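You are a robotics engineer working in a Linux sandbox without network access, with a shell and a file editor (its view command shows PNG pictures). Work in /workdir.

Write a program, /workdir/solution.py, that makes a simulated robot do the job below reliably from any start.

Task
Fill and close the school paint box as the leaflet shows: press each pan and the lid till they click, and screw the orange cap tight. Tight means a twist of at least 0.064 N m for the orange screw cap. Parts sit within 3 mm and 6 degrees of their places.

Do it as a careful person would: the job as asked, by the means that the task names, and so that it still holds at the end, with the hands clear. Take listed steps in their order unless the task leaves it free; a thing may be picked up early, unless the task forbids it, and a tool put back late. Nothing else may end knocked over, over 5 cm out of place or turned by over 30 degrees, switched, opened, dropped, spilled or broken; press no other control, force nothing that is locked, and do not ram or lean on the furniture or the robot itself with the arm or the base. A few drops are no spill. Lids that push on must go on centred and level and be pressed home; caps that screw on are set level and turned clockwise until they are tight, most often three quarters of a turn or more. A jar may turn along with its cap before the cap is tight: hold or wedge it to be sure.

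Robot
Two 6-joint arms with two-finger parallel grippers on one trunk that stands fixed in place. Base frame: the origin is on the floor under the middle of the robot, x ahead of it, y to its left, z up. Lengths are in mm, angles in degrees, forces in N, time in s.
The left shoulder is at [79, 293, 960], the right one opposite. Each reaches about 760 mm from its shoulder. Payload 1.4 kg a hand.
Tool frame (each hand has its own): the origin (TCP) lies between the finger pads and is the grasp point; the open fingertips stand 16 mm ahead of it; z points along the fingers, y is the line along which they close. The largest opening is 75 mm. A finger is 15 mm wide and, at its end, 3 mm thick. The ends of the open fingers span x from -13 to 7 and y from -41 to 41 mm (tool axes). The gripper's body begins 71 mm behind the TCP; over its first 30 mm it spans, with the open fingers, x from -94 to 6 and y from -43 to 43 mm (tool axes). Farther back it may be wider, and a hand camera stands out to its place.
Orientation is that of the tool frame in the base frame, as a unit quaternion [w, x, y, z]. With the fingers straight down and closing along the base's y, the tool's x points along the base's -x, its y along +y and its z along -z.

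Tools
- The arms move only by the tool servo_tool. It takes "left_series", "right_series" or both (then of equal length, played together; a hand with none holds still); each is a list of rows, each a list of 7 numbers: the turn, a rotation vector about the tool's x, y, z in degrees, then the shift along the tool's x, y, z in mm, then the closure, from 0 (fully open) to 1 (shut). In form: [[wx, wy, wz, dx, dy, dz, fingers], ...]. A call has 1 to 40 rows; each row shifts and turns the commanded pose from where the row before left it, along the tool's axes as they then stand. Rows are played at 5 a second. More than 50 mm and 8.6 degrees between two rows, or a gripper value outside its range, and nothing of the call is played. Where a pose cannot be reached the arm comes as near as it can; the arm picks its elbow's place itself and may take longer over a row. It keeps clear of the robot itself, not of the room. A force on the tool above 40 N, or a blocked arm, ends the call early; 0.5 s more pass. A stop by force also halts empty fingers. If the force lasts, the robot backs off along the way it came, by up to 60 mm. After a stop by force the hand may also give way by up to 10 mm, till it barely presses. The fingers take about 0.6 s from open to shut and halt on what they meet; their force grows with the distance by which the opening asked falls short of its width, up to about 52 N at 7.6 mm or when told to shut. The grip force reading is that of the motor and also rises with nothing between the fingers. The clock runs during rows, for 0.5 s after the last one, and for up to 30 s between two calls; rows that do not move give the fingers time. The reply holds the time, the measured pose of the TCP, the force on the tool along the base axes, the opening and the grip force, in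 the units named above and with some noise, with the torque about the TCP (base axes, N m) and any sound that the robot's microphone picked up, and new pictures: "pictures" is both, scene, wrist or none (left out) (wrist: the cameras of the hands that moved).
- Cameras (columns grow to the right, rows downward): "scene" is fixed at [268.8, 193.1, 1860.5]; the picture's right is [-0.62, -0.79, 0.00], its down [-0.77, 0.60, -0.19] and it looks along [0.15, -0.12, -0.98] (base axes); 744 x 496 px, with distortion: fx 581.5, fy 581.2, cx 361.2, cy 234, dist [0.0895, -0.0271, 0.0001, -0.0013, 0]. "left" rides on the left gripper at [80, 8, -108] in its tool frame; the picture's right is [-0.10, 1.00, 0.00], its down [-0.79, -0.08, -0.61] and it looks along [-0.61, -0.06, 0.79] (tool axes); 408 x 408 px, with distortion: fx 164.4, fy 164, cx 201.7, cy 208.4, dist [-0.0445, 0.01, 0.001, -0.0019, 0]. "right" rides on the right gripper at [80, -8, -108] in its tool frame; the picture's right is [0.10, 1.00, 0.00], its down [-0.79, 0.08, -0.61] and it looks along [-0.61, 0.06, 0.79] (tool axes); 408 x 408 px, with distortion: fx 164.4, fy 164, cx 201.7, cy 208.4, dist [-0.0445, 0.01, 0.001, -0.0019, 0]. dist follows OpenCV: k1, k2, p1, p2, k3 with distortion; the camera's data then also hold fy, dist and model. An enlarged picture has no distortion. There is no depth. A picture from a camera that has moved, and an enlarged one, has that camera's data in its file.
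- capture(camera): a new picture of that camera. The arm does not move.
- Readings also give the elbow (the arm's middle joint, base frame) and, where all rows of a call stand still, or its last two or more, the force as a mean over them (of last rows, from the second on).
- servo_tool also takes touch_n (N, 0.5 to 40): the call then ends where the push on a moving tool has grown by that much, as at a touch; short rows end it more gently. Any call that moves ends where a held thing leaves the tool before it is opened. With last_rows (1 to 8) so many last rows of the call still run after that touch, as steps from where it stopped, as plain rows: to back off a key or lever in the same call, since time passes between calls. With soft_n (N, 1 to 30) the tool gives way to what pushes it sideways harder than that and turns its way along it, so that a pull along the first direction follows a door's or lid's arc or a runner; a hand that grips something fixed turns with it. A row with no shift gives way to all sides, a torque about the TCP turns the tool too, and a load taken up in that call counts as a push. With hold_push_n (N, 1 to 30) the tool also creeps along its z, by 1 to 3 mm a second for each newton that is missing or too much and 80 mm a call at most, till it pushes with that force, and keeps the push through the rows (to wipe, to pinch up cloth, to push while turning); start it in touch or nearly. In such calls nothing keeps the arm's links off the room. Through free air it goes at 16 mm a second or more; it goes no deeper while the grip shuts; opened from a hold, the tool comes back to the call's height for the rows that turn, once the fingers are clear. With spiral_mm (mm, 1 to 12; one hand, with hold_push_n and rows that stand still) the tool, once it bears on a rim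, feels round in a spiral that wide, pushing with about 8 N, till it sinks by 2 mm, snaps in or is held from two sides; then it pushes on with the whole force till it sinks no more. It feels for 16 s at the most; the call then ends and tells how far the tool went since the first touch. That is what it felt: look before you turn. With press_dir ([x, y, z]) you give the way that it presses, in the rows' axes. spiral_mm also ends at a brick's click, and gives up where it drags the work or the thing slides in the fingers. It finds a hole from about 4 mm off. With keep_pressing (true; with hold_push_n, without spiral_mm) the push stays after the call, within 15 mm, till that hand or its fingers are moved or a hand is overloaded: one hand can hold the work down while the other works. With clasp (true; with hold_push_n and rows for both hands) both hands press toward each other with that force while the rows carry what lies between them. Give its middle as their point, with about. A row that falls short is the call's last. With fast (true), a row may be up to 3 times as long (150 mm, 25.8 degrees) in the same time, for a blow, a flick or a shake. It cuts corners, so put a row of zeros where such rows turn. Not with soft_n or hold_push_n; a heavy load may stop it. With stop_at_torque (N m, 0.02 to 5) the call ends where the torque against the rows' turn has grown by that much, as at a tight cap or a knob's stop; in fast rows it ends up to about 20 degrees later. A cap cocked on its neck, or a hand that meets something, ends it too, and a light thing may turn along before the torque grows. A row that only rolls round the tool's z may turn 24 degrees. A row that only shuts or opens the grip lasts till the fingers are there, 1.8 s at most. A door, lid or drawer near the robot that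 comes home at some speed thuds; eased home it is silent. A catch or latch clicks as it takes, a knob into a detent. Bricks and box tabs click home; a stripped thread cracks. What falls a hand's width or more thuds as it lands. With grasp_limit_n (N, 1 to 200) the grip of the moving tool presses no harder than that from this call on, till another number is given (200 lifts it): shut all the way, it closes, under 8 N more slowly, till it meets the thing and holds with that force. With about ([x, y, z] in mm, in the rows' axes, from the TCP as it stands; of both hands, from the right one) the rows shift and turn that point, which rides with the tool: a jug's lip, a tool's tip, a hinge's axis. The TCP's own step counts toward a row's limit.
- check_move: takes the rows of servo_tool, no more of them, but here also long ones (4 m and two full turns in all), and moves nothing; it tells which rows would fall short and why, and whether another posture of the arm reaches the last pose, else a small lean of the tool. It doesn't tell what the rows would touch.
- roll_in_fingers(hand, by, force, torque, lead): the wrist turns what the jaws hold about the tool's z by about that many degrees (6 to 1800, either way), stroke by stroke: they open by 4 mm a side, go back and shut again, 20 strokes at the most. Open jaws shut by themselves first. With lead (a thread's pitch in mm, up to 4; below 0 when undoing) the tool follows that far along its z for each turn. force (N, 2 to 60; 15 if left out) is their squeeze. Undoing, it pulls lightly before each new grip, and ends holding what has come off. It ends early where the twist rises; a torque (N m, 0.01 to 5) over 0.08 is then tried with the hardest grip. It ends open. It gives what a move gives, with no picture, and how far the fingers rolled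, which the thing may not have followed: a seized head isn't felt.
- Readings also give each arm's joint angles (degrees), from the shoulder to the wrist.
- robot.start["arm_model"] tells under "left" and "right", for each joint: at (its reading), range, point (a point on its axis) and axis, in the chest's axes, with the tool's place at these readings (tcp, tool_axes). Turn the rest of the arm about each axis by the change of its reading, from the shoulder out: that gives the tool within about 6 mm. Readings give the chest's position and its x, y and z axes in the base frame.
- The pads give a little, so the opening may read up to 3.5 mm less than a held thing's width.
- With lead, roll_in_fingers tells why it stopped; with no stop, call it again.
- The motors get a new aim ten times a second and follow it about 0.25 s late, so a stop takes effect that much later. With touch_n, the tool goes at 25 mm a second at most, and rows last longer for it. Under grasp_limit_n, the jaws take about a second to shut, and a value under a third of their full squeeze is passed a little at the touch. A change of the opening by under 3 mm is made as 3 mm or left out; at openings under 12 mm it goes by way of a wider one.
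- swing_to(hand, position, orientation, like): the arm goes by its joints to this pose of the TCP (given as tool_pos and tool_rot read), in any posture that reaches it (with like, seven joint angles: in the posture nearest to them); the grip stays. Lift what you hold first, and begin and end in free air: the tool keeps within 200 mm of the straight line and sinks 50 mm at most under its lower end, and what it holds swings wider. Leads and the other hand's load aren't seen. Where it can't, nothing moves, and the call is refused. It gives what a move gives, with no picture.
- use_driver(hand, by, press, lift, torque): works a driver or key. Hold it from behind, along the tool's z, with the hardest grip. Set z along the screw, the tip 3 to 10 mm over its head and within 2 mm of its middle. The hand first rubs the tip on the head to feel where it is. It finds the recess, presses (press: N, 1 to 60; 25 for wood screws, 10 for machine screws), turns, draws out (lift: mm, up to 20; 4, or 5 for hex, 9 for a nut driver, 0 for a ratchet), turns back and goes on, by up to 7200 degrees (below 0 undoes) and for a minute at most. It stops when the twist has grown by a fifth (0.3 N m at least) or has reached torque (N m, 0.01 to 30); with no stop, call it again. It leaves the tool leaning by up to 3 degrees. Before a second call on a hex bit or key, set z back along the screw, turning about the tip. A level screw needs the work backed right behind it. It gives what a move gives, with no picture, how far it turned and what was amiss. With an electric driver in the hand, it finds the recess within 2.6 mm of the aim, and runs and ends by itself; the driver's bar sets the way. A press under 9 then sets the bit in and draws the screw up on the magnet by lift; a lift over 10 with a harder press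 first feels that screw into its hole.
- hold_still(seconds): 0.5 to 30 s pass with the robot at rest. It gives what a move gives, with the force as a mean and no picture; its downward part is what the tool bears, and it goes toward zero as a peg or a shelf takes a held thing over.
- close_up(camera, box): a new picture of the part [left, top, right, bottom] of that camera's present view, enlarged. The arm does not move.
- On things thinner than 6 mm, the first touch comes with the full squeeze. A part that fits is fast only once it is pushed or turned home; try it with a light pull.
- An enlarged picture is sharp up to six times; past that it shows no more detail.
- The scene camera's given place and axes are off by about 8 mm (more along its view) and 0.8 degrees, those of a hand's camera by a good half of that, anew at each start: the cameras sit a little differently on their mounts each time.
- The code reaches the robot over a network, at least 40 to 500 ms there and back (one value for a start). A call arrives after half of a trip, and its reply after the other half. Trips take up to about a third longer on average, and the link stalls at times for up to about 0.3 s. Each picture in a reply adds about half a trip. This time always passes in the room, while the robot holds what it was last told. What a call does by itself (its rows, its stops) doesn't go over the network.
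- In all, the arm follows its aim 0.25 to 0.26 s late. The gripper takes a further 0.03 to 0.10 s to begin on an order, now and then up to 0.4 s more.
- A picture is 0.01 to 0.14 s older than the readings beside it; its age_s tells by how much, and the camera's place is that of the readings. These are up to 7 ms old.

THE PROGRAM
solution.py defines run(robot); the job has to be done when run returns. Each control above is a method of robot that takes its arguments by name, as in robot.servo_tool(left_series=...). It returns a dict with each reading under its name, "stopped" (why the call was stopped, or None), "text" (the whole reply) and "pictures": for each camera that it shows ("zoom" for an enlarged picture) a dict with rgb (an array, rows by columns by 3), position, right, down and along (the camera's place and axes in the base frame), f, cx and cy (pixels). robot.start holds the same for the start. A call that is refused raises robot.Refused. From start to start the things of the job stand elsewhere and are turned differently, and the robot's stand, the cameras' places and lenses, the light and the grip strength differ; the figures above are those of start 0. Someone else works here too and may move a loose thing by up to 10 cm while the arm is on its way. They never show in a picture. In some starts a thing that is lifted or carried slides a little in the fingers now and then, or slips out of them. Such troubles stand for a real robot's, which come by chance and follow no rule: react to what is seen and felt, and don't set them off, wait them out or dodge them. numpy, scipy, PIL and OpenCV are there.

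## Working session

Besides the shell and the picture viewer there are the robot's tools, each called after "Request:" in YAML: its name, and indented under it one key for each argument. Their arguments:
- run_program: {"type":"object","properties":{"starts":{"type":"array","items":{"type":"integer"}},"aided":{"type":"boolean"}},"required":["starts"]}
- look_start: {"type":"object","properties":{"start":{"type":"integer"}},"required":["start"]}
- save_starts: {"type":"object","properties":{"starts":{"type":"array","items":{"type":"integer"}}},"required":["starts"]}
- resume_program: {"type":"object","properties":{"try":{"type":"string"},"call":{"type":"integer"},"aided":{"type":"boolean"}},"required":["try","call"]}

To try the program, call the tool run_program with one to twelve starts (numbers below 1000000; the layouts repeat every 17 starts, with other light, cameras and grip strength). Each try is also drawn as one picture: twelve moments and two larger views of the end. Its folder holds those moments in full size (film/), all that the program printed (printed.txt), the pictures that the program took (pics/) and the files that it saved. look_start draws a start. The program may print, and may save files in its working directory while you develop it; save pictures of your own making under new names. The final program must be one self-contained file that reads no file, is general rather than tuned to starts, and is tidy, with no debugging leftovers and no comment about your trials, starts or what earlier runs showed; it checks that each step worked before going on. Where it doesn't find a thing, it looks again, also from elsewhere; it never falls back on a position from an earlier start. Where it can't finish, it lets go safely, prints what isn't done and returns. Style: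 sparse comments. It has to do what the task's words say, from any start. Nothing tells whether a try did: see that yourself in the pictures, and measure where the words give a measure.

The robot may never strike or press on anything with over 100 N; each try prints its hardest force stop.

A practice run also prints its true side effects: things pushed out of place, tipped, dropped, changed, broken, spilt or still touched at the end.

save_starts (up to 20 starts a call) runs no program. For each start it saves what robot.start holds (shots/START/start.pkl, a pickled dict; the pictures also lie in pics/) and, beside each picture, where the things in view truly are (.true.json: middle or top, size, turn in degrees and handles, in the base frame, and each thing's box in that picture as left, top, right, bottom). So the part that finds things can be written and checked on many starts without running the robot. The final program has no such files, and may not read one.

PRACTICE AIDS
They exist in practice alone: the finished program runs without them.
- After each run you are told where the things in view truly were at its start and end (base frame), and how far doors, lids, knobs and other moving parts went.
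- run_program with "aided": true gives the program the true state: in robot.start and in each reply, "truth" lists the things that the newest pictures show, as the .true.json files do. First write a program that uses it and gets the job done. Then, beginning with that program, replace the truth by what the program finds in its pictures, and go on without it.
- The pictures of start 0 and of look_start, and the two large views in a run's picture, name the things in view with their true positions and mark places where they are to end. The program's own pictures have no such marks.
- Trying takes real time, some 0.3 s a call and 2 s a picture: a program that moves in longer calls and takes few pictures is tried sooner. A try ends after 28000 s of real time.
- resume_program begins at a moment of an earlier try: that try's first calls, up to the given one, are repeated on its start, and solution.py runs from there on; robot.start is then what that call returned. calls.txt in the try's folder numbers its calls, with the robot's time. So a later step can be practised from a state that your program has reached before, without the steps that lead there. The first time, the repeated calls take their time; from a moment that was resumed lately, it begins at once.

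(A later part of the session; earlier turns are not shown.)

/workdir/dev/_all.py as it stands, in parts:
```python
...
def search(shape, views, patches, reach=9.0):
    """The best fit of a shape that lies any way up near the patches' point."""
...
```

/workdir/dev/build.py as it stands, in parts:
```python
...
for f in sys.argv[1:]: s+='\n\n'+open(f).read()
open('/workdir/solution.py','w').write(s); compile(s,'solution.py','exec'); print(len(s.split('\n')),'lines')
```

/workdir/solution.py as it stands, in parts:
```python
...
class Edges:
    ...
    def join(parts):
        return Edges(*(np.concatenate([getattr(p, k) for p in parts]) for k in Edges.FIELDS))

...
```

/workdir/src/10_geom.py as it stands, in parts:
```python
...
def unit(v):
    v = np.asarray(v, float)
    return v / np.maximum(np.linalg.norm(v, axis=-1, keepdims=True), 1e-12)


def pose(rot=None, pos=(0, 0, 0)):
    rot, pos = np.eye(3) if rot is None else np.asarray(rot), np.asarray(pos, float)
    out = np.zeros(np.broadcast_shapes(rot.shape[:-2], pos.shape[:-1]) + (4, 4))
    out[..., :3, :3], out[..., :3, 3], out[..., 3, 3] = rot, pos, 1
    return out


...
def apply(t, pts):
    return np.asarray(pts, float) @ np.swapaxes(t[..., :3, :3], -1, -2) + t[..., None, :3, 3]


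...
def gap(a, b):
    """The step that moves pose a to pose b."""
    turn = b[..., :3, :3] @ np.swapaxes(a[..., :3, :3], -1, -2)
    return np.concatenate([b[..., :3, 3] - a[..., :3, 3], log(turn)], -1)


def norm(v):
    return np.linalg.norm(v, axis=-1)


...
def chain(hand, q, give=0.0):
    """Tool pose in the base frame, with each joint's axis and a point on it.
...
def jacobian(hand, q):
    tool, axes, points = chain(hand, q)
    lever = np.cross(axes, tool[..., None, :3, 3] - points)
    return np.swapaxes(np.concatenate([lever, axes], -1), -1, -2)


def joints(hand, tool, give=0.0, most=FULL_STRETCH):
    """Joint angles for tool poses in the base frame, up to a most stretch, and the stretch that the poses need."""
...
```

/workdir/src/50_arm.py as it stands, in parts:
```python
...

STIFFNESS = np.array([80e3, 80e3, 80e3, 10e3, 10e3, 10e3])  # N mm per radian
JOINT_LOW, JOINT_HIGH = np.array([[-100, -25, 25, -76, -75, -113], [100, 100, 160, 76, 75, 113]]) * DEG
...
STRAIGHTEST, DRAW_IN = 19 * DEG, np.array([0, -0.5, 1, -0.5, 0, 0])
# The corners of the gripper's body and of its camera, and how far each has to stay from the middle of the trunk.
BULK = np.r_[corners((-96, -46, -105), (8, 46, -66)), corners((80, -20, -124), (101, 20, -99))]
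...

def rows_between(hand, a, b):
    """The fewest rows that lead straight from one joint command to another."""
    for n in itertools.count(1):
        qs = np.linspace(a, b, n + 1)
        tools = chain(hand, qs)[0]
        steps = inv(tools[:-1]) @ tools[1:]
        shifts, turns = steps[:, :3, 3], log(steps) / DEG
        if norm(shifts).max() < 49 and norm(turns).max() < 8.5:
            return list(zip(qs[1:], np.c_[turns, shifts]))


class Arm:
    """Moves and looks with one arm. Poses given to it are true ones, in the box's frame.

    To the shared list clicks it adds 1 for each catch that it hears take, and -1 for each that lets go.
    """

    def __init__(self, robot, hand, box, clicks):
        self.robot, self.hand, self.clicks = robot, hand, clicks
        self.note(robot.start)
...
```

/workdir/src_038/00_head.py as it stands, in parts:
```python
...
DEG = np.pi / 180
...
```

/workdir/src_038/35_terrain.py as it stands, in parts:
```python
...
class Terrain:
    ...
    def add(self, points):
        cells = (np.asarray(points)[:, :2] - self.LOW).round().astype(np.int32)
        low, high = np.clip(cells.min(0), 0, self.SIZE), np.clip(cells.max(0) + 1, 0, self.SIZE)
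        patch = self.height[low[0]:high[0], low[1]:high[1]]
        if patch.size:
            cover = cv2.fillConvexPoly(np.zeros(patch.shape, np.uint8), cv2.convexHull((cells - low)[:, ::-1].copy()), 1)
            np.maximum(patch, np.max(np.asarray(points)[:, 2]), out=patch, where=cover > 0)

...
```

```bash
cd /workdir && awk '{print}' runs/040_start218/calls.txt | grep -n '' | sed -n 1,5p | cut -c1-250; grep -E ' (85[5-9]|86[0-9])\.[0-9]' runs/040_start218/calls.txt | cut -c1-300; grep -n 'press' -r dev/*.py | head -20; ls dev | head -300 | tr '\n' ' '
```

```text
1:1 0.9 s swing_to
2:2 4.5 s servo_tool
3:3 5.0 s close_up
4:4 6.3 s swing_to
5:5 8.9 s servo_tool
502 857.0 s servo_tool
503 857.3 s close_up
504 857.9 s close_up
505 859.8 s servo_tool
506 861.5 s servo_tool
507 863.6 s servo_tool
508 865.9 s servo_tool
509 867.0 s servo_tool
510 868.4 s servo_tool
511 869.7 s servo_tool
dev/_all.py:1216:        with contextlib.suppress(self.robot.Refused):
dev/_all.py:1260:    def press(self, at, forces):
dev/_all.py:1721:        with contextlib.suppress(Setback):
dev/_all.py:1969:                with contextlib.suppress(Setback):
dev/_all.py:2178:        """Sets the held part into its place, presses it if it has to click, and lets go. Returns whether it went in."""
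dev/_all.py:2191:                    arm.press(goal[:3, 3], PUSHES)
dev/_all.py:2261:        arm.press(top, PUSHES)
dev/_all.py:2330:            with contextlib.suppress(*troubles):
dev/_all.py:2334:                with contextlib.suppress(*troubles):
dev/_all.py:2337:            with contextlib.suppress(*troubles):
dev/a1.py:2:np.set_printoptions(precision=0,suppress=True,linewidth=220)
dev/a2.py:2:np.set_printoptions(precision=1,suppress=True,linewidth=220)
dev/a4.py:2:np.set_printoptions(precision=2,suppress=True,linewidth=220)
dev/ba.py:5:np.set_printoptions(precision=2,suppress=True,linewidth=200)
dev/base.py:3:np.set_printoptions(precision=2,suppress=True,linewidth=200)
dev/dbg.py:2:np.set_printoptions(precision=1,suppress=True,linewidth=200)
dev/dbg.py:63:    if JOB[0] and (reply.get('stopped') or any('heard' in e or 'reach' in e for e in ex)): (P if all('snap' in e or 'torque' in e or ('blocked' in e and 'press' in callers()) or 'stops so far' in e for e in ex) else B)('  !!',self.hand,callers()[2:5],ex)
dev/dbg.py:77:wrap(Arm,'press',after=lambda r,a,*x:P('  pressed clicks',sum(a.clicks),*FM(a)))
dev/e3.py:2:np.set_printoptions(precision=1,suppress=True,linewidth=200)
dev/e4.py:2:np.set_printoptions(precision=1,suppress=True,linewidth=200)
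_all.py a1.py a2.py a3.py a4.py a5.py a6.py ba.py ba2.py base.py body.pkl build.py c1.py c10.py c2.py c3.py c4.py c5.py c6.py c7.py c8.py c9.py cal.pkl cal2.pkl cal3.pkl d1.py d2.py d3.py d4.py d5.py d6.py dbg.py e1.py e2.py e3.py e4.py e5.py e6.py e7.py ed.py holds.pkl inbox.pkl k1.py kin.py kin0.py l1.py l2.py l3.py l4.py lay.py lib.py m1.py mont.py p1.py p2.py p3.py p4.py p5.py p6.py q1.py q2.py q3.py q4.py q5.py q6.npy q6.py q7.py q8.py q9.py r1.py r10.pkl r10.py r2.py r3.py r4.py r5.py r6.pkl r6.py r7.py r8.py r9.py reach.py s1.py s2.py t1.py t2.py t3.py t4.py t5.py u1.py u2.py u3.py u4.py v1.py v2.py v3.py v4.py v5.py v6.py w1.py w10.py w2.py w3.py w4.py w5.py w6.py w7.py w8.py w9.py x1.py x2.py x3.py x4.py x5.py x6.py xbase.py y1.py y2.py z1.py z1a.py z1b.py z1c.py z1d.py z2.py z3.py z4.py z5.py z6.py z7.py z8.py z9.py 
```

```bash
cd /workdir && cp -r src src_040 && cat src/00_head.py && cat > dev/xp.py <<'EOF'
import sys
K=float(sys.argv[1]); FORCES=eval(sys.argv[2]); HAND=sys.argv[3] if len(sys.argv)>3 else 'left'
src=''.join(open('src/'+f).read() for f in ('00_head.py','10_geom.py'))
arm=open('src/50_arm.py').read()
src+=arm[arm.index('STIFFNESS'):arm.index('# The corners')]+arm[arm.index('def rows_between'):arm.index('class Arm')]
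src+=f'''
K={K}; FORCES={FORCES}; HAND={HAND!r}
'''+'''
np.set_printoptions(precision=1,suppress=True,linewidth=200)
def rd(r):
    w,x,y,z=r[HAND+'_tool_rot']; T=pose(Rotation.from_quat([x,y,z,w]).as_matrix(),r[HAND+'_tool_pos']); return T,joints(HAND,T)[0]
def run(robot):
    T,q=rd(robot.start); goal=q; aim=q
    print('q',q/DEG,'tilt',np.arccos(-T[2,2])/DEG,T[:3,3])
    tool,axes,points=chain(HAND,q); at=apply(tool,[[0,0,14]])[0]
    h=unit((at-points[3])*(1,1,0))
    for f in FORCES:
        F=f*(-Z+K*h); w=np.r_[F,np.cross(at-tool[:3,3],F)]
        tq=jacobian(HAND,goal).T@w; c=goal+tq/STIFFNESS
        rows=[[*s.round(5).tolist(),1.0] for _,s in rows_between(HAND,aim,c)]+[[0,0,0,0,0,0,1.0]]*2
        r=robot.servo_tool(**{HAND+'_series':rows}); T2,q2=rd(r); aim=c
        print(f,len(rows),'tq',tq/1e3,'dq',(c-goal)/DEG,'dev',round(norm(chain(HAND,c)[0][:3,3]-T2[:3,3])),'F',r[HAND+'_wrist_force'],'mv',gap(T,T2)[:3],(q2-q)/DEG,(r['stopped'] or '')[-70:-40],'snap' in r['text'])
        if r['stopped']: aim=q2
'''
open('solution.py','w').write(src)
EOF
python dev/xp.py 0 "(4,7,9,10,11,12,13,14,15,16,18,20,22)" && python -c "import ast;ast.parse(open('solution.py').read())"
```

```text
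"""Fill and close the school paint box.

All work is done in the box's frame: the origin lies under the middle of the box on the
board, x points away from the robot, y to its left. Poses are 4 x 4 matrices, in mm.
"""
import collections
import contextlib
import functools
import itertools
import re

import cv2
import numpy as np
from scipy import ndimage
from scipy.optimize import linear_sum_assignment
from scipy.spatial.transform import Rotation

X, Y, Z = np.eye(3)
DEG = np.pi / 180
HANDS = ("left", "right")
SIDE = {"left": 1, "right": -1}


class Failure(Exception):
    """The job cannot be carried on."""


class Setback(Exception):
    """A step went wrong, but can be tried again."""
```

Request:
resume_program:
  try: "040_start218"
  call: 502

```text
start 218: the program ran to its end; ended at 882 s after 13 calls; force stops 0; side effects: pan red is still touched; picture: runs/041_start218/film.png
truly, at the start (base frame, mm): paint brush middle [501.0, 320.0, 764.0], turned -90.0 degrees; yellow dabber middle [442.0, 462.0, 758.0], turned -90.0 degrees; green eraser middle [442.0, 295.0, 759.0], turned -106.0 degrees; square water well middle [373.0, 383.0, 752.0], turned 103.0 degrees; white paint pan middle [671.0, -247.0, 759.0], turned -131.0 degrees; yellow paint pan middle [401.0, -217.0, 751.0], turned 169.0 degrees; orange paint pan middle [396.0, -275.0, 751.0], turned -139.0 degrees; red paint pan middle [628.0, -373.0, 759.0], turned 90.0 degrees; pink paint pan middle [537.0, -281.0, 759.0], turned 58.0 degrees; purple paint pan middle [389.0, -343.0, 747.0], turned 70.0 degrees; blue paint pan middle [619.0, -270.0, 759.0], turned 34.0 degrees; teal paint pan middle [649.0, -194.0, 759.0], turned -152.0 degrees; green paint pan middle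 [542.0, -139.0, 759.0], turned 92.0 degrees; brown paint pan middle [579.0, -387.0, 754.0], turned 161.0 degrees; grey paint pan middle [593.0, -156.0, 759.0], turned -170.0 degrees; black paint pan middle [462.0, -255.0, 759.0], turned -118.0 degrees
truly, at the end (base frame, mm): paint brush middle [501.0, 320.0, 764.0], turned -90.0 degrees; yellow dabber middle [442.0, 462.0, 758.0], turned -90.0 degrees; green eraser middle [442.0, 295.0, 759.0], turned -106.0 degrees; square water well middle [373.0, 383.0, 752.0], turned 103.0 degrees; white paint pan middle [619.0, 136.0, 764.0], turned -91.0 degrees; yellow paint pan middle [619.0, 108.0, 764.0], turned 90.0 degrees; orange paint pan middle [619.0, 80.0, 764.0], turned 90.0 degrees; red paint pan middle [618.0, 52.0, 765.0], turned 90.0 degrees; pink paint pan middle [537.0, -281.0, 759.0], turned 58.0 degrees; purple paint pan middle [389.0, -343.0, 747.0], turned 70.0 degrees; blue paint pan middle [619.0, -270.0, 759.0], turned 34.0 degrees; teal paint pan middle [649.0, -194.0, 759.0], turned -152.0 degrees; green paint pan middle [542.0, -139.0, 759.0], turned 92.0 degrees; brown paint pan middle [579.0, -388.0, 754.0], turned 162.0 degrees; grey paint pan middle [593.0, -156.0, 759.0], turned -169.0 degrees; black paint pan middle [462.0, -255.0, 759.0], turned -118.0 degrees
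q [-28.6  62.5  59.6  19.1  17.9 -21.8] tilt 42.20550009572763 [613.4  39.2 792.7]
4 3 tq [ 0.   2.4  1.5  0.5 -0.1  0. ] dq [ 0.   1.7  1.   2.9 -0.7  0. ] dev 35 F [0.8, -1.4, 6.5] mv [-0.9 -0.9 -1.9] [-0.1  0.3 -0.2  0.2 -0.1  0.1]  False
7 3 tq [ 0.   4.2  2.6  0.9 -0.2  0. ] dq [ 0.   3.   1.8  5.  -1.2  0. ] dev 60 F [1.8, -0.8, 9.1] mv [-1.5 -1.3 -3.5] [-0.1  0.5 -0.4  0.3 -0.2 -0. ]  False
9 3 tq [ 0.   5.4  3.3  1.1 -0.3  0. ] dq [ 0.   3.9  2.4  6.5 -1.6  0. ] dev 77 F [-0.8, 0.1, 11.0] mv [-2.  -1.6 -4.6] [-0.2  0.8 -1.   1.  -0.3  0.1]  False
10 3 tq [ 0.   6.   3.7  1.3 -0.3  0. ] dq [ 0.   4.3  2.6  7.2 -1.8  0. ] dev 85 F [0.6, -1.1, 11.8] mv [-2.2 -1.3 -5. ] [-0.1  0.6 -0.3  0.4 -0.4  0. ]  False
11 3 tq [ 0.   6.6  4.   1.4 -0.3  0. ] dq [ 0.   4.7  2.9  7.9 -2.   0. ] dev 93 F [0.5, -0.4, 11.3] mv [-3.3 -1.5 -5.9] [-0.2  0.4  0.2 -0.  -0.4  0.1]  False
12 3 tq [ 0.   7.2  4.4  1.5 -0.4  0. ] dq [ 0.   5.1  3.1  8.6 -2.1  0. ] dev 101 F [-0.3, -0.1, 12.4] mv [-3.5 -1.3 -6.6] [-0.2  0.7 -0.2  0.5 -0.4 -0.1]  False
13 3 tq [ 0.   7.8  4.7  1.6 -0.4  0. ] dq [ 0.   5.6  3.4  9.3 -2.3  0. ] dev 109 F [0.1, -0.8, 13.6] mv [-3.8 -1.5 -7.1] [-0.2  0.7 -0.3  0.6 -0.5 -0. ]  False
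14 3 tq [ 0.   8.4  5.1  1.8 -0.4  0. ] dq [ 0.   6.   3.7 10.1 -2.5  0. ] dev 125 F [-1.7, 1.3, 0.9] mv [-0.3 -0.5  0.7] [-0.2 -0.1  0.2 -0.2  0.4  0. ] hand on something outside); th False
15 5 tq [ 0.   9.   5.5  1.9 -0.5  0. ] dq [ 0.   6.4  3.9 10.8 -2.7  0. ] dev 133 F [-2.8, 1.5, 0.4] mv [ 0.1 -0.5  0.4] [ 0.1  0.  -0.2  0.2 -0.6  0.1] hand): the arm was blocked; th False
16 5 tq [ 0.   9.6  5.8  2.  -0.5  0. ] dq [ 0.   6.9  4.2 11.5 -2.9  0. ] dev 141 F [-2.3, 2.0, 3.6] mv [-0.7 -0.8 -0.9] [ 0.1 -0.2  0.7 -0.7 -0.8  0.6] hand on something outside); th True
18 6 tq [ 0.  10.8  6.6  2.3 -0.6  0. ] dq [ 0.   7.7  4.7 12.9 -3.2  0. ] dev 158 F [-4.1, 3.3, 1.9] mv [-0.5 -1.3 -0.1] [ 0.  -0.3  0.6 -0.7 -0.8  0.7] hand on something outside); th False
20 6 tq [ 0.  12.   7.3  2.5 -0.6  0. ] dq [ 0.   8.6  5.2 14.4 -3.6  0.1] dev 174 F [-6.1, 4.0, 0.3] mv [-1.4 -1.5 -0.8] [-0.1 -0.4  1.2 -1.1 -0.6  0.3] hand on something outside); th True
22 7 tq [ 0.  13.2  8.   2.8 -0.7  0. ] dq [ 0.   9.4  5.8 15.8 -3.9  0.1] dev 190 F [-6.4, 4.6, 0.7] mv [-2.  -2.1  0.3] [-0.1 -0.8  1.7 -1.4 -0.6  0.4] hand on something outside); th False
```

```bash
cd /workdir && python dev/xp.py 0.3 "(7,11,14,16,18,20,22,24,26,28)"
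```

```text
(no output)
```

Request:
resume_program:
  try: "040_start218"
  call: 502

```text
start 218: the program ran to its end; ended at 873 s after 10 calls; force stops 0; side effects: pan red is still touched; picture: runs/042_start218/film.png
truly, at the start (base frame, mm): paint brush middle [501.0, 320.0, 764.0], turned -90.0 degrees; yellow dabber middle [442.0, 462.0, 758.0], turned -90.0 degrees; green eraser middle [442.0, 295.0, 759.0], turned -106.0 degrees; square water well middle [373.0, 383.0, 752.0], turned 103.0 degrees; white paint pan middle [671.0, -247.0, 759.0], turned -131.0 degrees; yellow paint pan middle [401.0, -217.0, 751.0], turned 169.0 degrees; orange paint pan middle [396.0, -275.0, 751.0], turned -139.0 degrees; red paint pan middle [628.0, -373.0, 759.0], turned 90.0 degrees; pink paint pan middle [537.0, -281.0, 759.0], turned 58.0 degrees; purple paint pan middle [389.0, -343.0, 747.0], turned 70.0 degrees; blue paint pan middle [619.0, -270.0, 759.0], turned 34.0 degrees; teal paint pan middle [649.0, -194.0, 759.0], turned -152.0 degrees; green paint pan middle [542.0, -139.0, 759.0], turned 92.0 degrees; brown paint pan middle [579.0, -387.0, 754.0], turned 161.0 degrees; grey paint pan middle [593.0, -156.0, 759.0], turned -170.0 degrees; black paint pan middle [462.0, -255.0, 759.0], turned -118.0 degrees
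truly, at the end (base frame, mm): paint brush middle [501.0, 320.0, 764.0], turned -90.0 degrees; yellow dabber middle [442.0, 462.0, 758.0], turned -90.0 degrees; green eraser middle [442.0, 295.0, 759.0], turned -106.0 degrees; square water well middle [373.0, 383.0, 752.0], turned 103.0 degrees; white paint pan middle [619.0, 137.0, 764.0], turned -91.0 degrees; yellow paint pan middle [619.0, 109.0, 764.0], turned 90.0 degrees; orange paint pan middle [619.0, 81.0, 764.0], turned 90.0 degrees; red paint pan middle [618.0, 52.0, 765.0], turned 90.0 degrees; pink paint pan middle [537.0, -281.0, 759.0], turned 58.0 degrees; purple paint pan middle [389.0, -343.0, 747.0], turned 70.0 degrees; blue paint pan middle [619.0, -270.0, 759.0], turned 34.0 degrees; teal paint pan middle [649.0, -194.0, 759.0], turned -152.0 degrees; green paint pan middle [542.0, -139.0, 759.0], turned 92.0 degrees; brown paint pan middle [579.0, -388.0, 754.0], turned 162.0 degrees; grey paint pan middle [593.0, -156.0, 759.0], turned -169.0 degrees; black paint pan middle [462.0, -255.0, 759.0], turned -118.0 degrees
q [-28.6  62.5  59.6  19.1  17.9 -21.8] tilt 42.20550009572763 [613.4  39.2 792.7]
7 3 tq [ 0.3  3.8  2.   0.4 -0.2 -0. ] dq [ 0.2  2.7  1.4  2.5 -0.9 -0.1] dev 46 F [-3.5, 0.7, 7.2] mv [-0.3  0.6 -2.7] [ 0.1  0.2  0.1 -0.1 -0.3  0.1]  False
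11 3 tq [ 0.5  6.   3.1  0.7 -0.2 -0. ] dq [ 0.4  4.3  2.2  3.9 -1.4 -0.1] dev 71 F [-0.4, -0.2, 12.4] mv [-0.7  0.4 -4.7] [ 0.1  0.5 -0.1 -0.  -0.4  0. ]  False
14 3 tq [ 0.6  7.7  3.9  0.9 -0.3 -0. ] dq [ 0.5  5.5  2.8  5.  -1.8 -0.2] dev 90 F [-2.2, -0.5, 15.5] mv [-1.1  0.2 -6. ] [ 0.1  0.6 -0.1 -0.1 -0.6  0.1]  False
16 3 tq [ 0.7  8.8  4.5  1.  -0.4 -0. ] dq [ 0.5  6.3  3.2  5.7 -2.  -0.2] dev 102 F [-4.0, -0.1, 16.1] mv [-1.9  0.1 -7.4] [ 0.1  0.6  0.2 -0.2 -0.6  0. ]  False
18 3 tq [ 0.8  9.9  5.   1.1 -0.4 -0. ] dq [ 0.6  7.1  3.6  6.4 -2.3 -0.2] dev 115 F [-3.5, 0.3, 17.5] mv [-2.2 -0.2 -8.3] [ 0.1  0.6  0.4 -0.5 -0.7  0.1]  False
20 3 tq [ 0.9 11.   5.6  1.2 -0.4 -0. ] dq [ 0.6  7.9  4.   7.1 -2.5 -0.2] dev 127 F [-5.5, 1.0, 19.7] mv [-2.5 -0.5 -9.4] [ 0.   1.2 -0.7  0.6 -0.7  0.1]  False
22 3 tq [ 1.  12.1  6.1  1.4 -0.5 -0. ] dq [ 0.7  8.6  4.4  7.9 -2.8 -0.2] dev 139 F [-4.4, -0.1, 21.0] mv [ -3.1  -0.6 -10.3] [ 0.   1.3 -0.9  0.9 -0.8 -0.1]  False
24 3 tq [ 1.1 13.2  6.7  1.5 -0.5 -0. ] dq [ 0.8  9.4  4.8  8.6 -3.1 -0.3] dev 149 F [-3.1, 0.4, 23.6] mv [ -5.   -0.2 -13. ] [ 0.   1.2 -0.2  0.5 -0.9  0. ]  False
26 3 tq [ 1.2 14.3  7.3  1.6 -0.6 -0. ] dq [ 0.8 10.2  5.2  9.3 -3.3 -0.3] dev 174 F [-6.5, 2.6, 0.6] mv [ 0.   0.6 -0.3] [-0.  -0.2  0.6 -0.6  0.2  0.2] hand on something outside); th False
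28 6 tq [ 1.3 15.4  7.8  1.7 -0.6 -0.1] dq [ 0.9 11.   5.6 10.  -3.6 -0.3] dev 187 F [-6.1, 3.4, 0.7] mv [-1.  -0.1 -0.1] [ 0.1 -0.5  1.  -0.8 -0.6  0.3] hand on something outside); th False
```

```bash
cd /workdir && cat > dev/e8.py <<'EOF'
import re,sys,collections,numpy as np
S=collections.Counter(); rows=[]
for run in sys.argv[1:]:
    tilt=None; kinds=set(); snap=False; step=''; plan=''; off=''
    for l in open(run+'/trace.txt'):
        if '=====' in l: step=l.split('=====')[1].split('cpu')[0].strip()
        if '] plan' in l: plan=l[l.index(' w '):].strip()
        if 'offset feel_in' in l: off=l[l.index('feel_in')+8:l.index(' F ')]
        m=re.search(r'bring insert .* tilt (\d+)',l)
        if m: tilt=int(m[1]); kind='lid' if step=='lid' else 'pan'
        if ' poke ' in l and '!!' not in l and 'SETBACK' not in l: kind='poke'
        if "'press'" in l:
            if 'blocked' in l: kinds.add('out' if 'outside' in l else 'blk')
            snap|='snap' in l
        if 'pressed clicks' in l:
            S[kind,tuple(sorted(kinds)),snap]+=1
            if kind=='pan' and not snap: print(run[5:],step,tilt,sorted(kinds),plan,off)
            kinds=set(); snap=False
for k in sorted(S): print(k,S[k])
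EOF
python dev/e8.py runs/039* runs/040*; sed -n 1,60p src/40_shapes.py | head -5; grep -n "^PAN\b\|^PAN =" -A6 src/40_shapes.py; cat src/35_terrain.py
```

```text
039_start205 yellow pan 14 [] w 32.0 tilt 15 cost 3.5 g [-3.   0.  17.5] askew 0 margin 29 [-0.1  0.6 -2.   0.3  0.1 -0.1]
039_start205 red pan 7 [] w 32.0 tilt 8 cost 2.9 g [ 1.5  0.  17.8] askew 0 margin 25 [-0.4  0.2 -1.4  0.4  0.3 -0. ]
039_start205 purple pan 23 [] w 22.0 tilt 22 cost 5.9 g [ 0.   4.4 17. ] askew 0 margin 20 [-0.3  0.1 -1.4  0.2  0.3  0.1]
039_start206 orange pan 37 ['out'] w 22.0 tilt 37 cost 8.3 g [ 0.  11.9 14.7] askew 0 margin 54 [-0.4  0.1 -1.3 -0.1  0.3 -0.1]
039_start215 white pan 28 ['out'] w 22.0 tilt 30 cost 5.9 g [ 0.   5.8 16.4] askew 0 margin 45 [-1.1 -0.  -0.6 -0.1  0.3  0. ]
039_start215 red pan 37 ['out'] w 22.0 tilt 38 cost 7.1 g [-0.   7.  15.5] askew 0 margin 41 [ 0.4 -0.4 -2.6  0.2  0.7  0.1]
039_start215 purple pan 37 ['out'] w 22.0 tilt 37 cost 8.7 g [ 0.  11.9 14.7] askew 0 margin 44 [-0.5  0.1 -1.3  0.1  0.   0.1]
039_start215 black pan 37 ['out'] w 22.0 tilt 37 cost 7.2 g [ 0.   7.  15.5] askew 0 margin 27 [-0.1 -0.1 -1.3 -0.1  0.2 -0.1]
040_start207 red pan 45 ['out'] w 22.0 tilt 45 cost 8.8 g [ 0.   8.1 14.5] askew 0 margin 17 [-0.1 -0.  -1.6  0.   0.3 -0.2]
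040_start207 blue pan 22 [] w 32.0 tilt 23 cost 3.4 g [ 4.4  0.  17. ] askew 0 margin 17 [-0.1  0.3 -1.5 -0.1  0.1 -0. ]
040_start212 pink pan 30 ['out'] w 22.0 tilt 30 cost 5.5 g [ 0.   5.8 16.4] askew 0 margin 49 [-0.4  0.3 -1.2  0.1  0.4  0.2]
040_start212 brown pan 15 [] w 32.0 tilt 15 cost 3.0 g [-3.   0.  17.5] askew 0 margin 44 [-0.2  0.2 -0.8 -0.   0.2  0.1]
040_start213 yellow pan 22 ['out'] w 32.0 tilt 23 cost 3.8 g [ 4.4  0.  17. ] askew 0 margin 29 [ 0.1  0.4 -1.8  0.2  0.1 -0.2]
040_start214 green pan 15 [] w 32.0 tilt 15 cost 3.0 g [-3.   0.  17.5] askew 0 margin 18 [-0.4 -0.3  3.   0.   0.  -0.4]
040_start218 orange pan 29 ['out'] w 22.0 tilt 30 cost 5.7 g [ 0.   5.8 16.4] askew 0 margin 22 [-0.5  0.3 -1.2  0.1  0.4  0.1]
040_start218 red pan 37 ['out'] w 22.0 tilt 38 cost 6.9 g [ 0.   7.  15.5] askew 0 margin 56 [-0.2 -0.1 -1.4  0.1  0.1  0. ]
040_start218 red pan 48 ['out'] w 22.0 tilt 47 cost 10.6 g [-1.5  8.4 14.2] askew 10 margin 10 [-0.1  0.1 -1.4 -0.1  0.1 -0.1]
040_start224 purple pan 37 ['out'] w 22.0 tilt 37 cost 7.0 g [ 0.   7.  15.5] askew 0 margin 31 [-0.4  0.1 -1.4 -0.   0.2  0.2]
040_start234 orange pan 38 ['out'] w 22.0 tilt 37 cost 8.7 g [ 0.   7.  15.5] askew 0 margin 1 [-0.3 -0.2 -1.4 -0.2  0.5 -0. ]
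040_start234 blue pan 29 ['out'] w 22.0 tilt 29 cost 5.6 g [ 0.   5.8 16.4] askew 0 margin 26 [-0.3 -0.2 -1.3 -0.1  0.4 -0. ]
040_start234 green pan 30 [] w 32.0 tilt 29 cost 5.5 g [-5.8  0.  16.4] askew 0 margin 15 [-0.3 -0.1 -1.4 -0.   0.4 -0.1]
040_start241 white pan 37 ['out'] w 22.0 tilt 37 cost 6.2 g [ 0.   7.  15.5] askew 0 margin 41 [-1.5  0.2 -1.  -0.2  1.9 -0.1]
040_start241 yellow pan 37 ['out'] w 22.0 tilt 37 cost 7.0 g [ 0.   7.  15.5] askew 0 margin 40 [-0.3  0.4 -1.3 -0.   0.   0.1]
040_start241 orange pan 44 ['blk', 'out'] w 22.0 tilt 45 cost 9.2 g [ 0.   8.1 14.5] askew 0 margin 47 [-0.8  0.2 -1.4 -0.2  0.1  0. ]
040_start241 blue pan 47 ['out'] w 22.0 tilt 45 cost 8.4 g [-0.   8.1 14.5] askew 0 margin 12 [-0.7 -0.1 -1.3 -0.5 -0.1 -0.1]
040_start258 white pan 38 ['out'] w 22.0 tilt 37 cost 7.3 g [ 0.   7.  15.5] askew 0 margin 36 [-1.   0.1 -1.  -0.2  0.5 -0.4]
040_start258 yellow pan 38 ['out'] w 22.0 tilt 37 cost 7.0 g [ 0.   7.  15.5] askew 0 margin 55 [-0.1 -0.  -1.4  0.  -0.1  0.1]
('lid', (), True) 17
('lid', ('blk',), True) 5
('pan', (), False) 7
('pan', (), True) 212
('pan', ('blk',), True) 32
('pan', ('blk', 'out'), False) 1
('pan', ('blk', 'out'), True) 2
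('pan', ('out',), False) 19
('pan', ('out',), True) 6
('poke', (), True) 17
('poke', ('blk',), False) 3
('poke', ('out',), True) 7


# ---------------------------------------------------------------- the parts' shapes

class Solid:
210:PAN = Pan()
211-WELL = Shape("well", (34, 34, 25.3), [Block((34, 34, 18), 3, -3.65), Drum(24, 7.3, 0.3, 9), Mouth(21.3, 12.65, 1)], spins(4),
212-             clarity=0.9)
213-DABBER = Shape("dabber", (36, 26, 18), [Block((36, 26, 18), 2.8, vivid=True)], ANY_WAY_UP, 0.17)
214-ERASER = Shape("eraser", (40, 18, 15), [Block((40, 18, 15), 2, vivid=True)], ANY_WAY_UP, 0.03)
215-CAP = Shape("cap", (31.7, 31.7, 12), [Drum(31.7, 12, 1.4, vivid=True)], spins(24))
216-BRUSH = Shape("brush", (9, 9, 152), [Lathe(((-76, 2.7), (-60, 3.5), (-40, 4.3), (34, 4.3), (45, 3.8), (56, 3.5), (62, 4.1),


# ---------------------------------------------------------------- what stands on the table

TABLE = -12.0
BOARD = np.array([[-155.0, -415.0], [125.0, 415.0]])


class Terrain:
    """The height of the table and of all that is on it, on a millimetre grid."""

    LOW, SIZE = np.array([-480, -720]), np.array([800, 1440])

    def __init__(self, height=None):
        self.height = np.full(self.SIZE, TABLE, np.float32) if height is None else height

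    def copy(self):
        return Terrain(self.height.copy())

    def add(self, points):
        cells = (np.asarray(points)[:, :2] - self.LOW).round().astype(np.int32)
        low, high = np.clip(cells.min(0), 0, self.SIZE), np.clip(cells.max(0) + 1, 0, self.SIZE)
        patch = self.height[low[0]:high[0], low[1]:high[1]]
        if patch.size:
            cover = cv2.fillConvexPoly(np.zeros(patch.shape, np.uint8), cv2.convexHull((cells - low)[:, ::-1].copy()), 1)
            np.maximum(patch, np.max(np.asarray(points)[:, 2]), out=patch, where=cover > 0)

    def widened(self, margin, steps=0, drop=0.0):
        """Everything grown sideways by margin, then by further steps of 2 mm that each lie lower by drop."""
        height = cv2.dilate(self.height, np.ones((2 * margin + 1,) * 2, np.uint8))
        for _ in range(steps):
            height = np.maximum(height, cv2.dilate(height, np.ones((5, 5), np.uint8)) - drop)
        return Terrain(height)

    def at(self, points):
        cells = np.clip((points[..., :2] - self.LOW + 0.5).astype(np.int32), 0, self.SIZE - 1)
        return self.height[cells[..., 0], cells[..., 1]]

    def clearance(self, points):
        return (points[..., 2] - self.at(points)).min(-1)


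def furniture(box):
    """The fixed things around the empty box, whose pose in the base frame is given."""
    terrain = Terrain()
    terrain.add(corners((*BOARD[0], 0), (*BOARD[1], 0)))
    for height in range(0, 300, 10):  # the leaflet leans back on its stand
        terrain.add(corners((150 + height / 2, -320, 0), (320, 320, height + 10)))
    terrain.add(apply(inv(box), corners((-200, -520, 0), (150, 520, 895))))  # the robot's trunk
    for hand in HANDS:
        terrain.add(apply(inv(box), arm_root(hand) + corners((-55, -55, 0), (55, 55, 80))))
    terrain.add(corners((*-BOX_HALF, 0), (*BOX_HALF, 6)))
    for side, (near, far) in itertools.product((-1, 1), (((72, -120), BOX_HALF), ((-75, 117), BOX_HALF))):
        terrain.add(corners((*near, 0), (*far, 12)) * (side, side, 1))
    for centre, size, kind in box_tops():
        if kind > 0:
            terrain.add(centre + corners((*-size / 2, 0), (*size / 2, 0)))
    return terrain
```

```bash
cd /workdir && python dev/xp.py 0 "(16,11,12,12.5,13,13.3,13.6,14,14.3,14.6,15)"
```

```text
(no output)
```

Request:
resume_program:
  try: "040_start218"
  call: 502

```text
start 218: the program ran to its end; ended at 878 s after 11 calls; force stops 0; side effects: pan red is still touched; picture: runs/043_start218/film.png
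truly, at the start (base frame, mm): paint brush middle [501.0, 320.0, 764.0], turned -90.0 degrees; yellow dabber middle [442.0, 462.0, 758.0], turned -90.0 degrees; green eraser middle [442.0, 295.0, 759.0], turned -106.0 degrees; square water well middle [373.0, 383.0, 752.0], turned 103.0 degrees; white paint pan middle [671.0, -247.0, 759.0], turned -131.0 degrees; yellow paint pan middle [401.0, -217.0, 751.0], turned 169.0 degrees; orange paint pan middle [396.0, -275.0, 751.0], turned -139.0 degrees; red paint pan middle [628.0, -373.0, 759.0], turned 90.0 degrees; pink paint pan middle [537.0, -281.0, 759.0], turned 58.0 degrees; purple paint pan middle [389.0, -343.0, 747.0], turned 70.0 degrees; blue paint pan middle [619.0, -270.0, 759.0], turned 34.0 degrees; teal paint pan middle [649.0, -194.0, 759.0], turned -152.0 degrees; green paint pan middle [542.0, -139.0, 759.0], turned 92.0 degrees; brown paint pan middle [579.0, -387.0, 754.0], turned 161.0 degrees; grey paint pan middle [593.0, -156.0, 759.0], turned -170.0 degrees; black paint pan middle [462.0, -255.0, 759.0], turned -118.0 degrees
truly, at the end (base frame, mm): paint brush middle [501.0, 320.0, 764.0], turned -90.0 degrees; yellow dabber middle [442.0, 462.0, 758.0], turned -90.0 degrees; green eraser middle [442.0, 295.0, 759.0], turned -106.0 degrees; square water well middle [373.0, 383.0, 752.0], turned 103.0 degrees; white paint pan middle [619.0, 136.0, 764.0], turned -91.0 degrees; yellow paint pan middle [619.0, 108.0, 764.0], turned 90.0 degrees; orange paint pan middle [619.0, 80.0, 764.0], turned 90.0 degrees; red paint pan middle [619.0, 52.0, 765.0], turned 90.0 degrees; pink paint pan middle [537.0, -281.0, 759.0], turned 58.0 degrees; purple paint pan middle [389.0, -343.0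, 747.0], turned 70.0 degrees; blue paint pan middle [619.0, -270.0, 759.0], turned 34.0 degrees; teal paint pan middle [649.0, -194.0, 759.0], turned -152.0 degrees; green paint pan middle [542.0, -139.0, 759.0], turned 92.0 degrees; brown paint pan middle [579.0, -388.0, 754.0], turned 162.0 degrees; grey paint pan middle [593.0, -156.0, 759.0], turned -169.0 degrees; black paint pan middle [462.0, -255.0, 759.0], turned -118.0 degrees
q [-28.6  62.5  59.6  19.1  17.9 -21.8] tilt 42.20550009572763 [613.4  39.2 792.7]
16 5 tq [ 0.   9.6  5.8  2.  -0.5  0. ] dq [ 0.   6.9  4.2 11.5 -2.9  0. ] dev 142 F [-2.2, 1.1, 0.0] mv [-0.2 -0.5  0.3] [-0.   0.2 -0.5  0.6 -0.2  0.1] hand on something outside); th False
11 5 tq [ 0.   6.6  4.   1.4 -0.3  0. ] dq [ 0.   4.7  2.9  7.9 -2.   0. ] dev 92 F [2.2, -0.9, 12.4] mv [-4.1 -2.2 -5.9] [-0.1  0.3  0.2  0.2 -1.1  0.1]  False
12 3 tq [ 0.   7.2  4.4  1.5 -0.4  0. ] dq [ 0.   5.1  3.1  8.6 -2.1  0. ] dev 100 F [-0.9, 0.4, 13.0] mv [-4.2 -1.  -6.7] [ 0.   0.5  0.   0.6 -1.1  0.1]  False
12.5 3 tq [ 0.   7.5  4.6  1.6 -0.4  0. ] dq [ 0.   5.4  3.3  9.  -2.2  0. ] dev 104 F [2.1, -0.2, 13.4] mv [-4.5 -1.3 -6.8] [ 0.   0.4  0.2  0.4 -1.2  0.1]  False
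13 3 tq [ 0.   7.8  4.7  1.6 -0.4  0. ] dq [ 0.   5.6  3.4  9.3 -2.3  0. ] dev 108 F [1.6, -0.4, 12.8] mv [-4.8 -1.5 -7. ] [-0.1  0.2  0.8 -0.2 -1.1  0. ]  False
13.3 3 tq [ 0.   8.   4.9  1.7 -0.4  0. ] dq [ 0.   5.7  3.5  9.6 -2.4  0. ] dev 111 F [0.2, 0.7, 14.1] mv [-5.  -2.  -7.1] [-0.1  0.4  0.3  0.3 -1.2  0.1]  False
13.6 3 tq [ 0.   8.1  5.   1.7 -0.4  0. ] dq [ 0.   5.8  3.6  9.8 -2.4  0. ] dev 113 F [0.9, -1.2, 12.7] mv [-5.1 -2.4 -7.2] [-0.2  0.5  0.1  0.5 -1.   0. ]  False
14 3 tq [ 0.   8.4  5.1  1.8 -0.4  0. ] dq [ 0.   6.   3.7 10.1 -2.5  0. ] dev 125 F [-2.8, 1.0, 0.0] mv [-0.4 -1.2  0.3] [-0.  -0.1  0.3 -0.3 -0.4  0.2] hand): the arm was blocked; th False
14.3 5 tq [ 0.   8.6  5.2  1.8 -0.4  0. ] dq [ 0.   6.1  3.7 10.3 -2.5  0. ] dev 127 F [-2.1, 1.2, 1.0] mv [-0.3 -0.5  0.4] [-0.  -0.1  0.2 -0.1 -0.2  0.3] hand): the arm was blocked; th False
14.6 5 tq [ 0.   8.7  5.3  1.8 -0.5  0. ] dq [ 0.   6.3  3.8 10.5 -2.6  0. ] dev 130 F [-3.0, 2.9, 1.7] mv [-0.5 -1.   0.4] [-0.  -0.1  0.   0.  -0.4  0.3] hand on something outside); th False
15 5 tq [ 0.   9.   5.5  1.9 -0.5  0. ] dq [ 0.   6.4  3.9 10.8 -2.7  0. ] dev 133 F [-0.7, 1.9, 2.0] mv [-0.3 -1.1  0.4] [-0.  -0.2  0.3 -0.3 -0.4  0.4] hand): the arm was blocked; th False
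```

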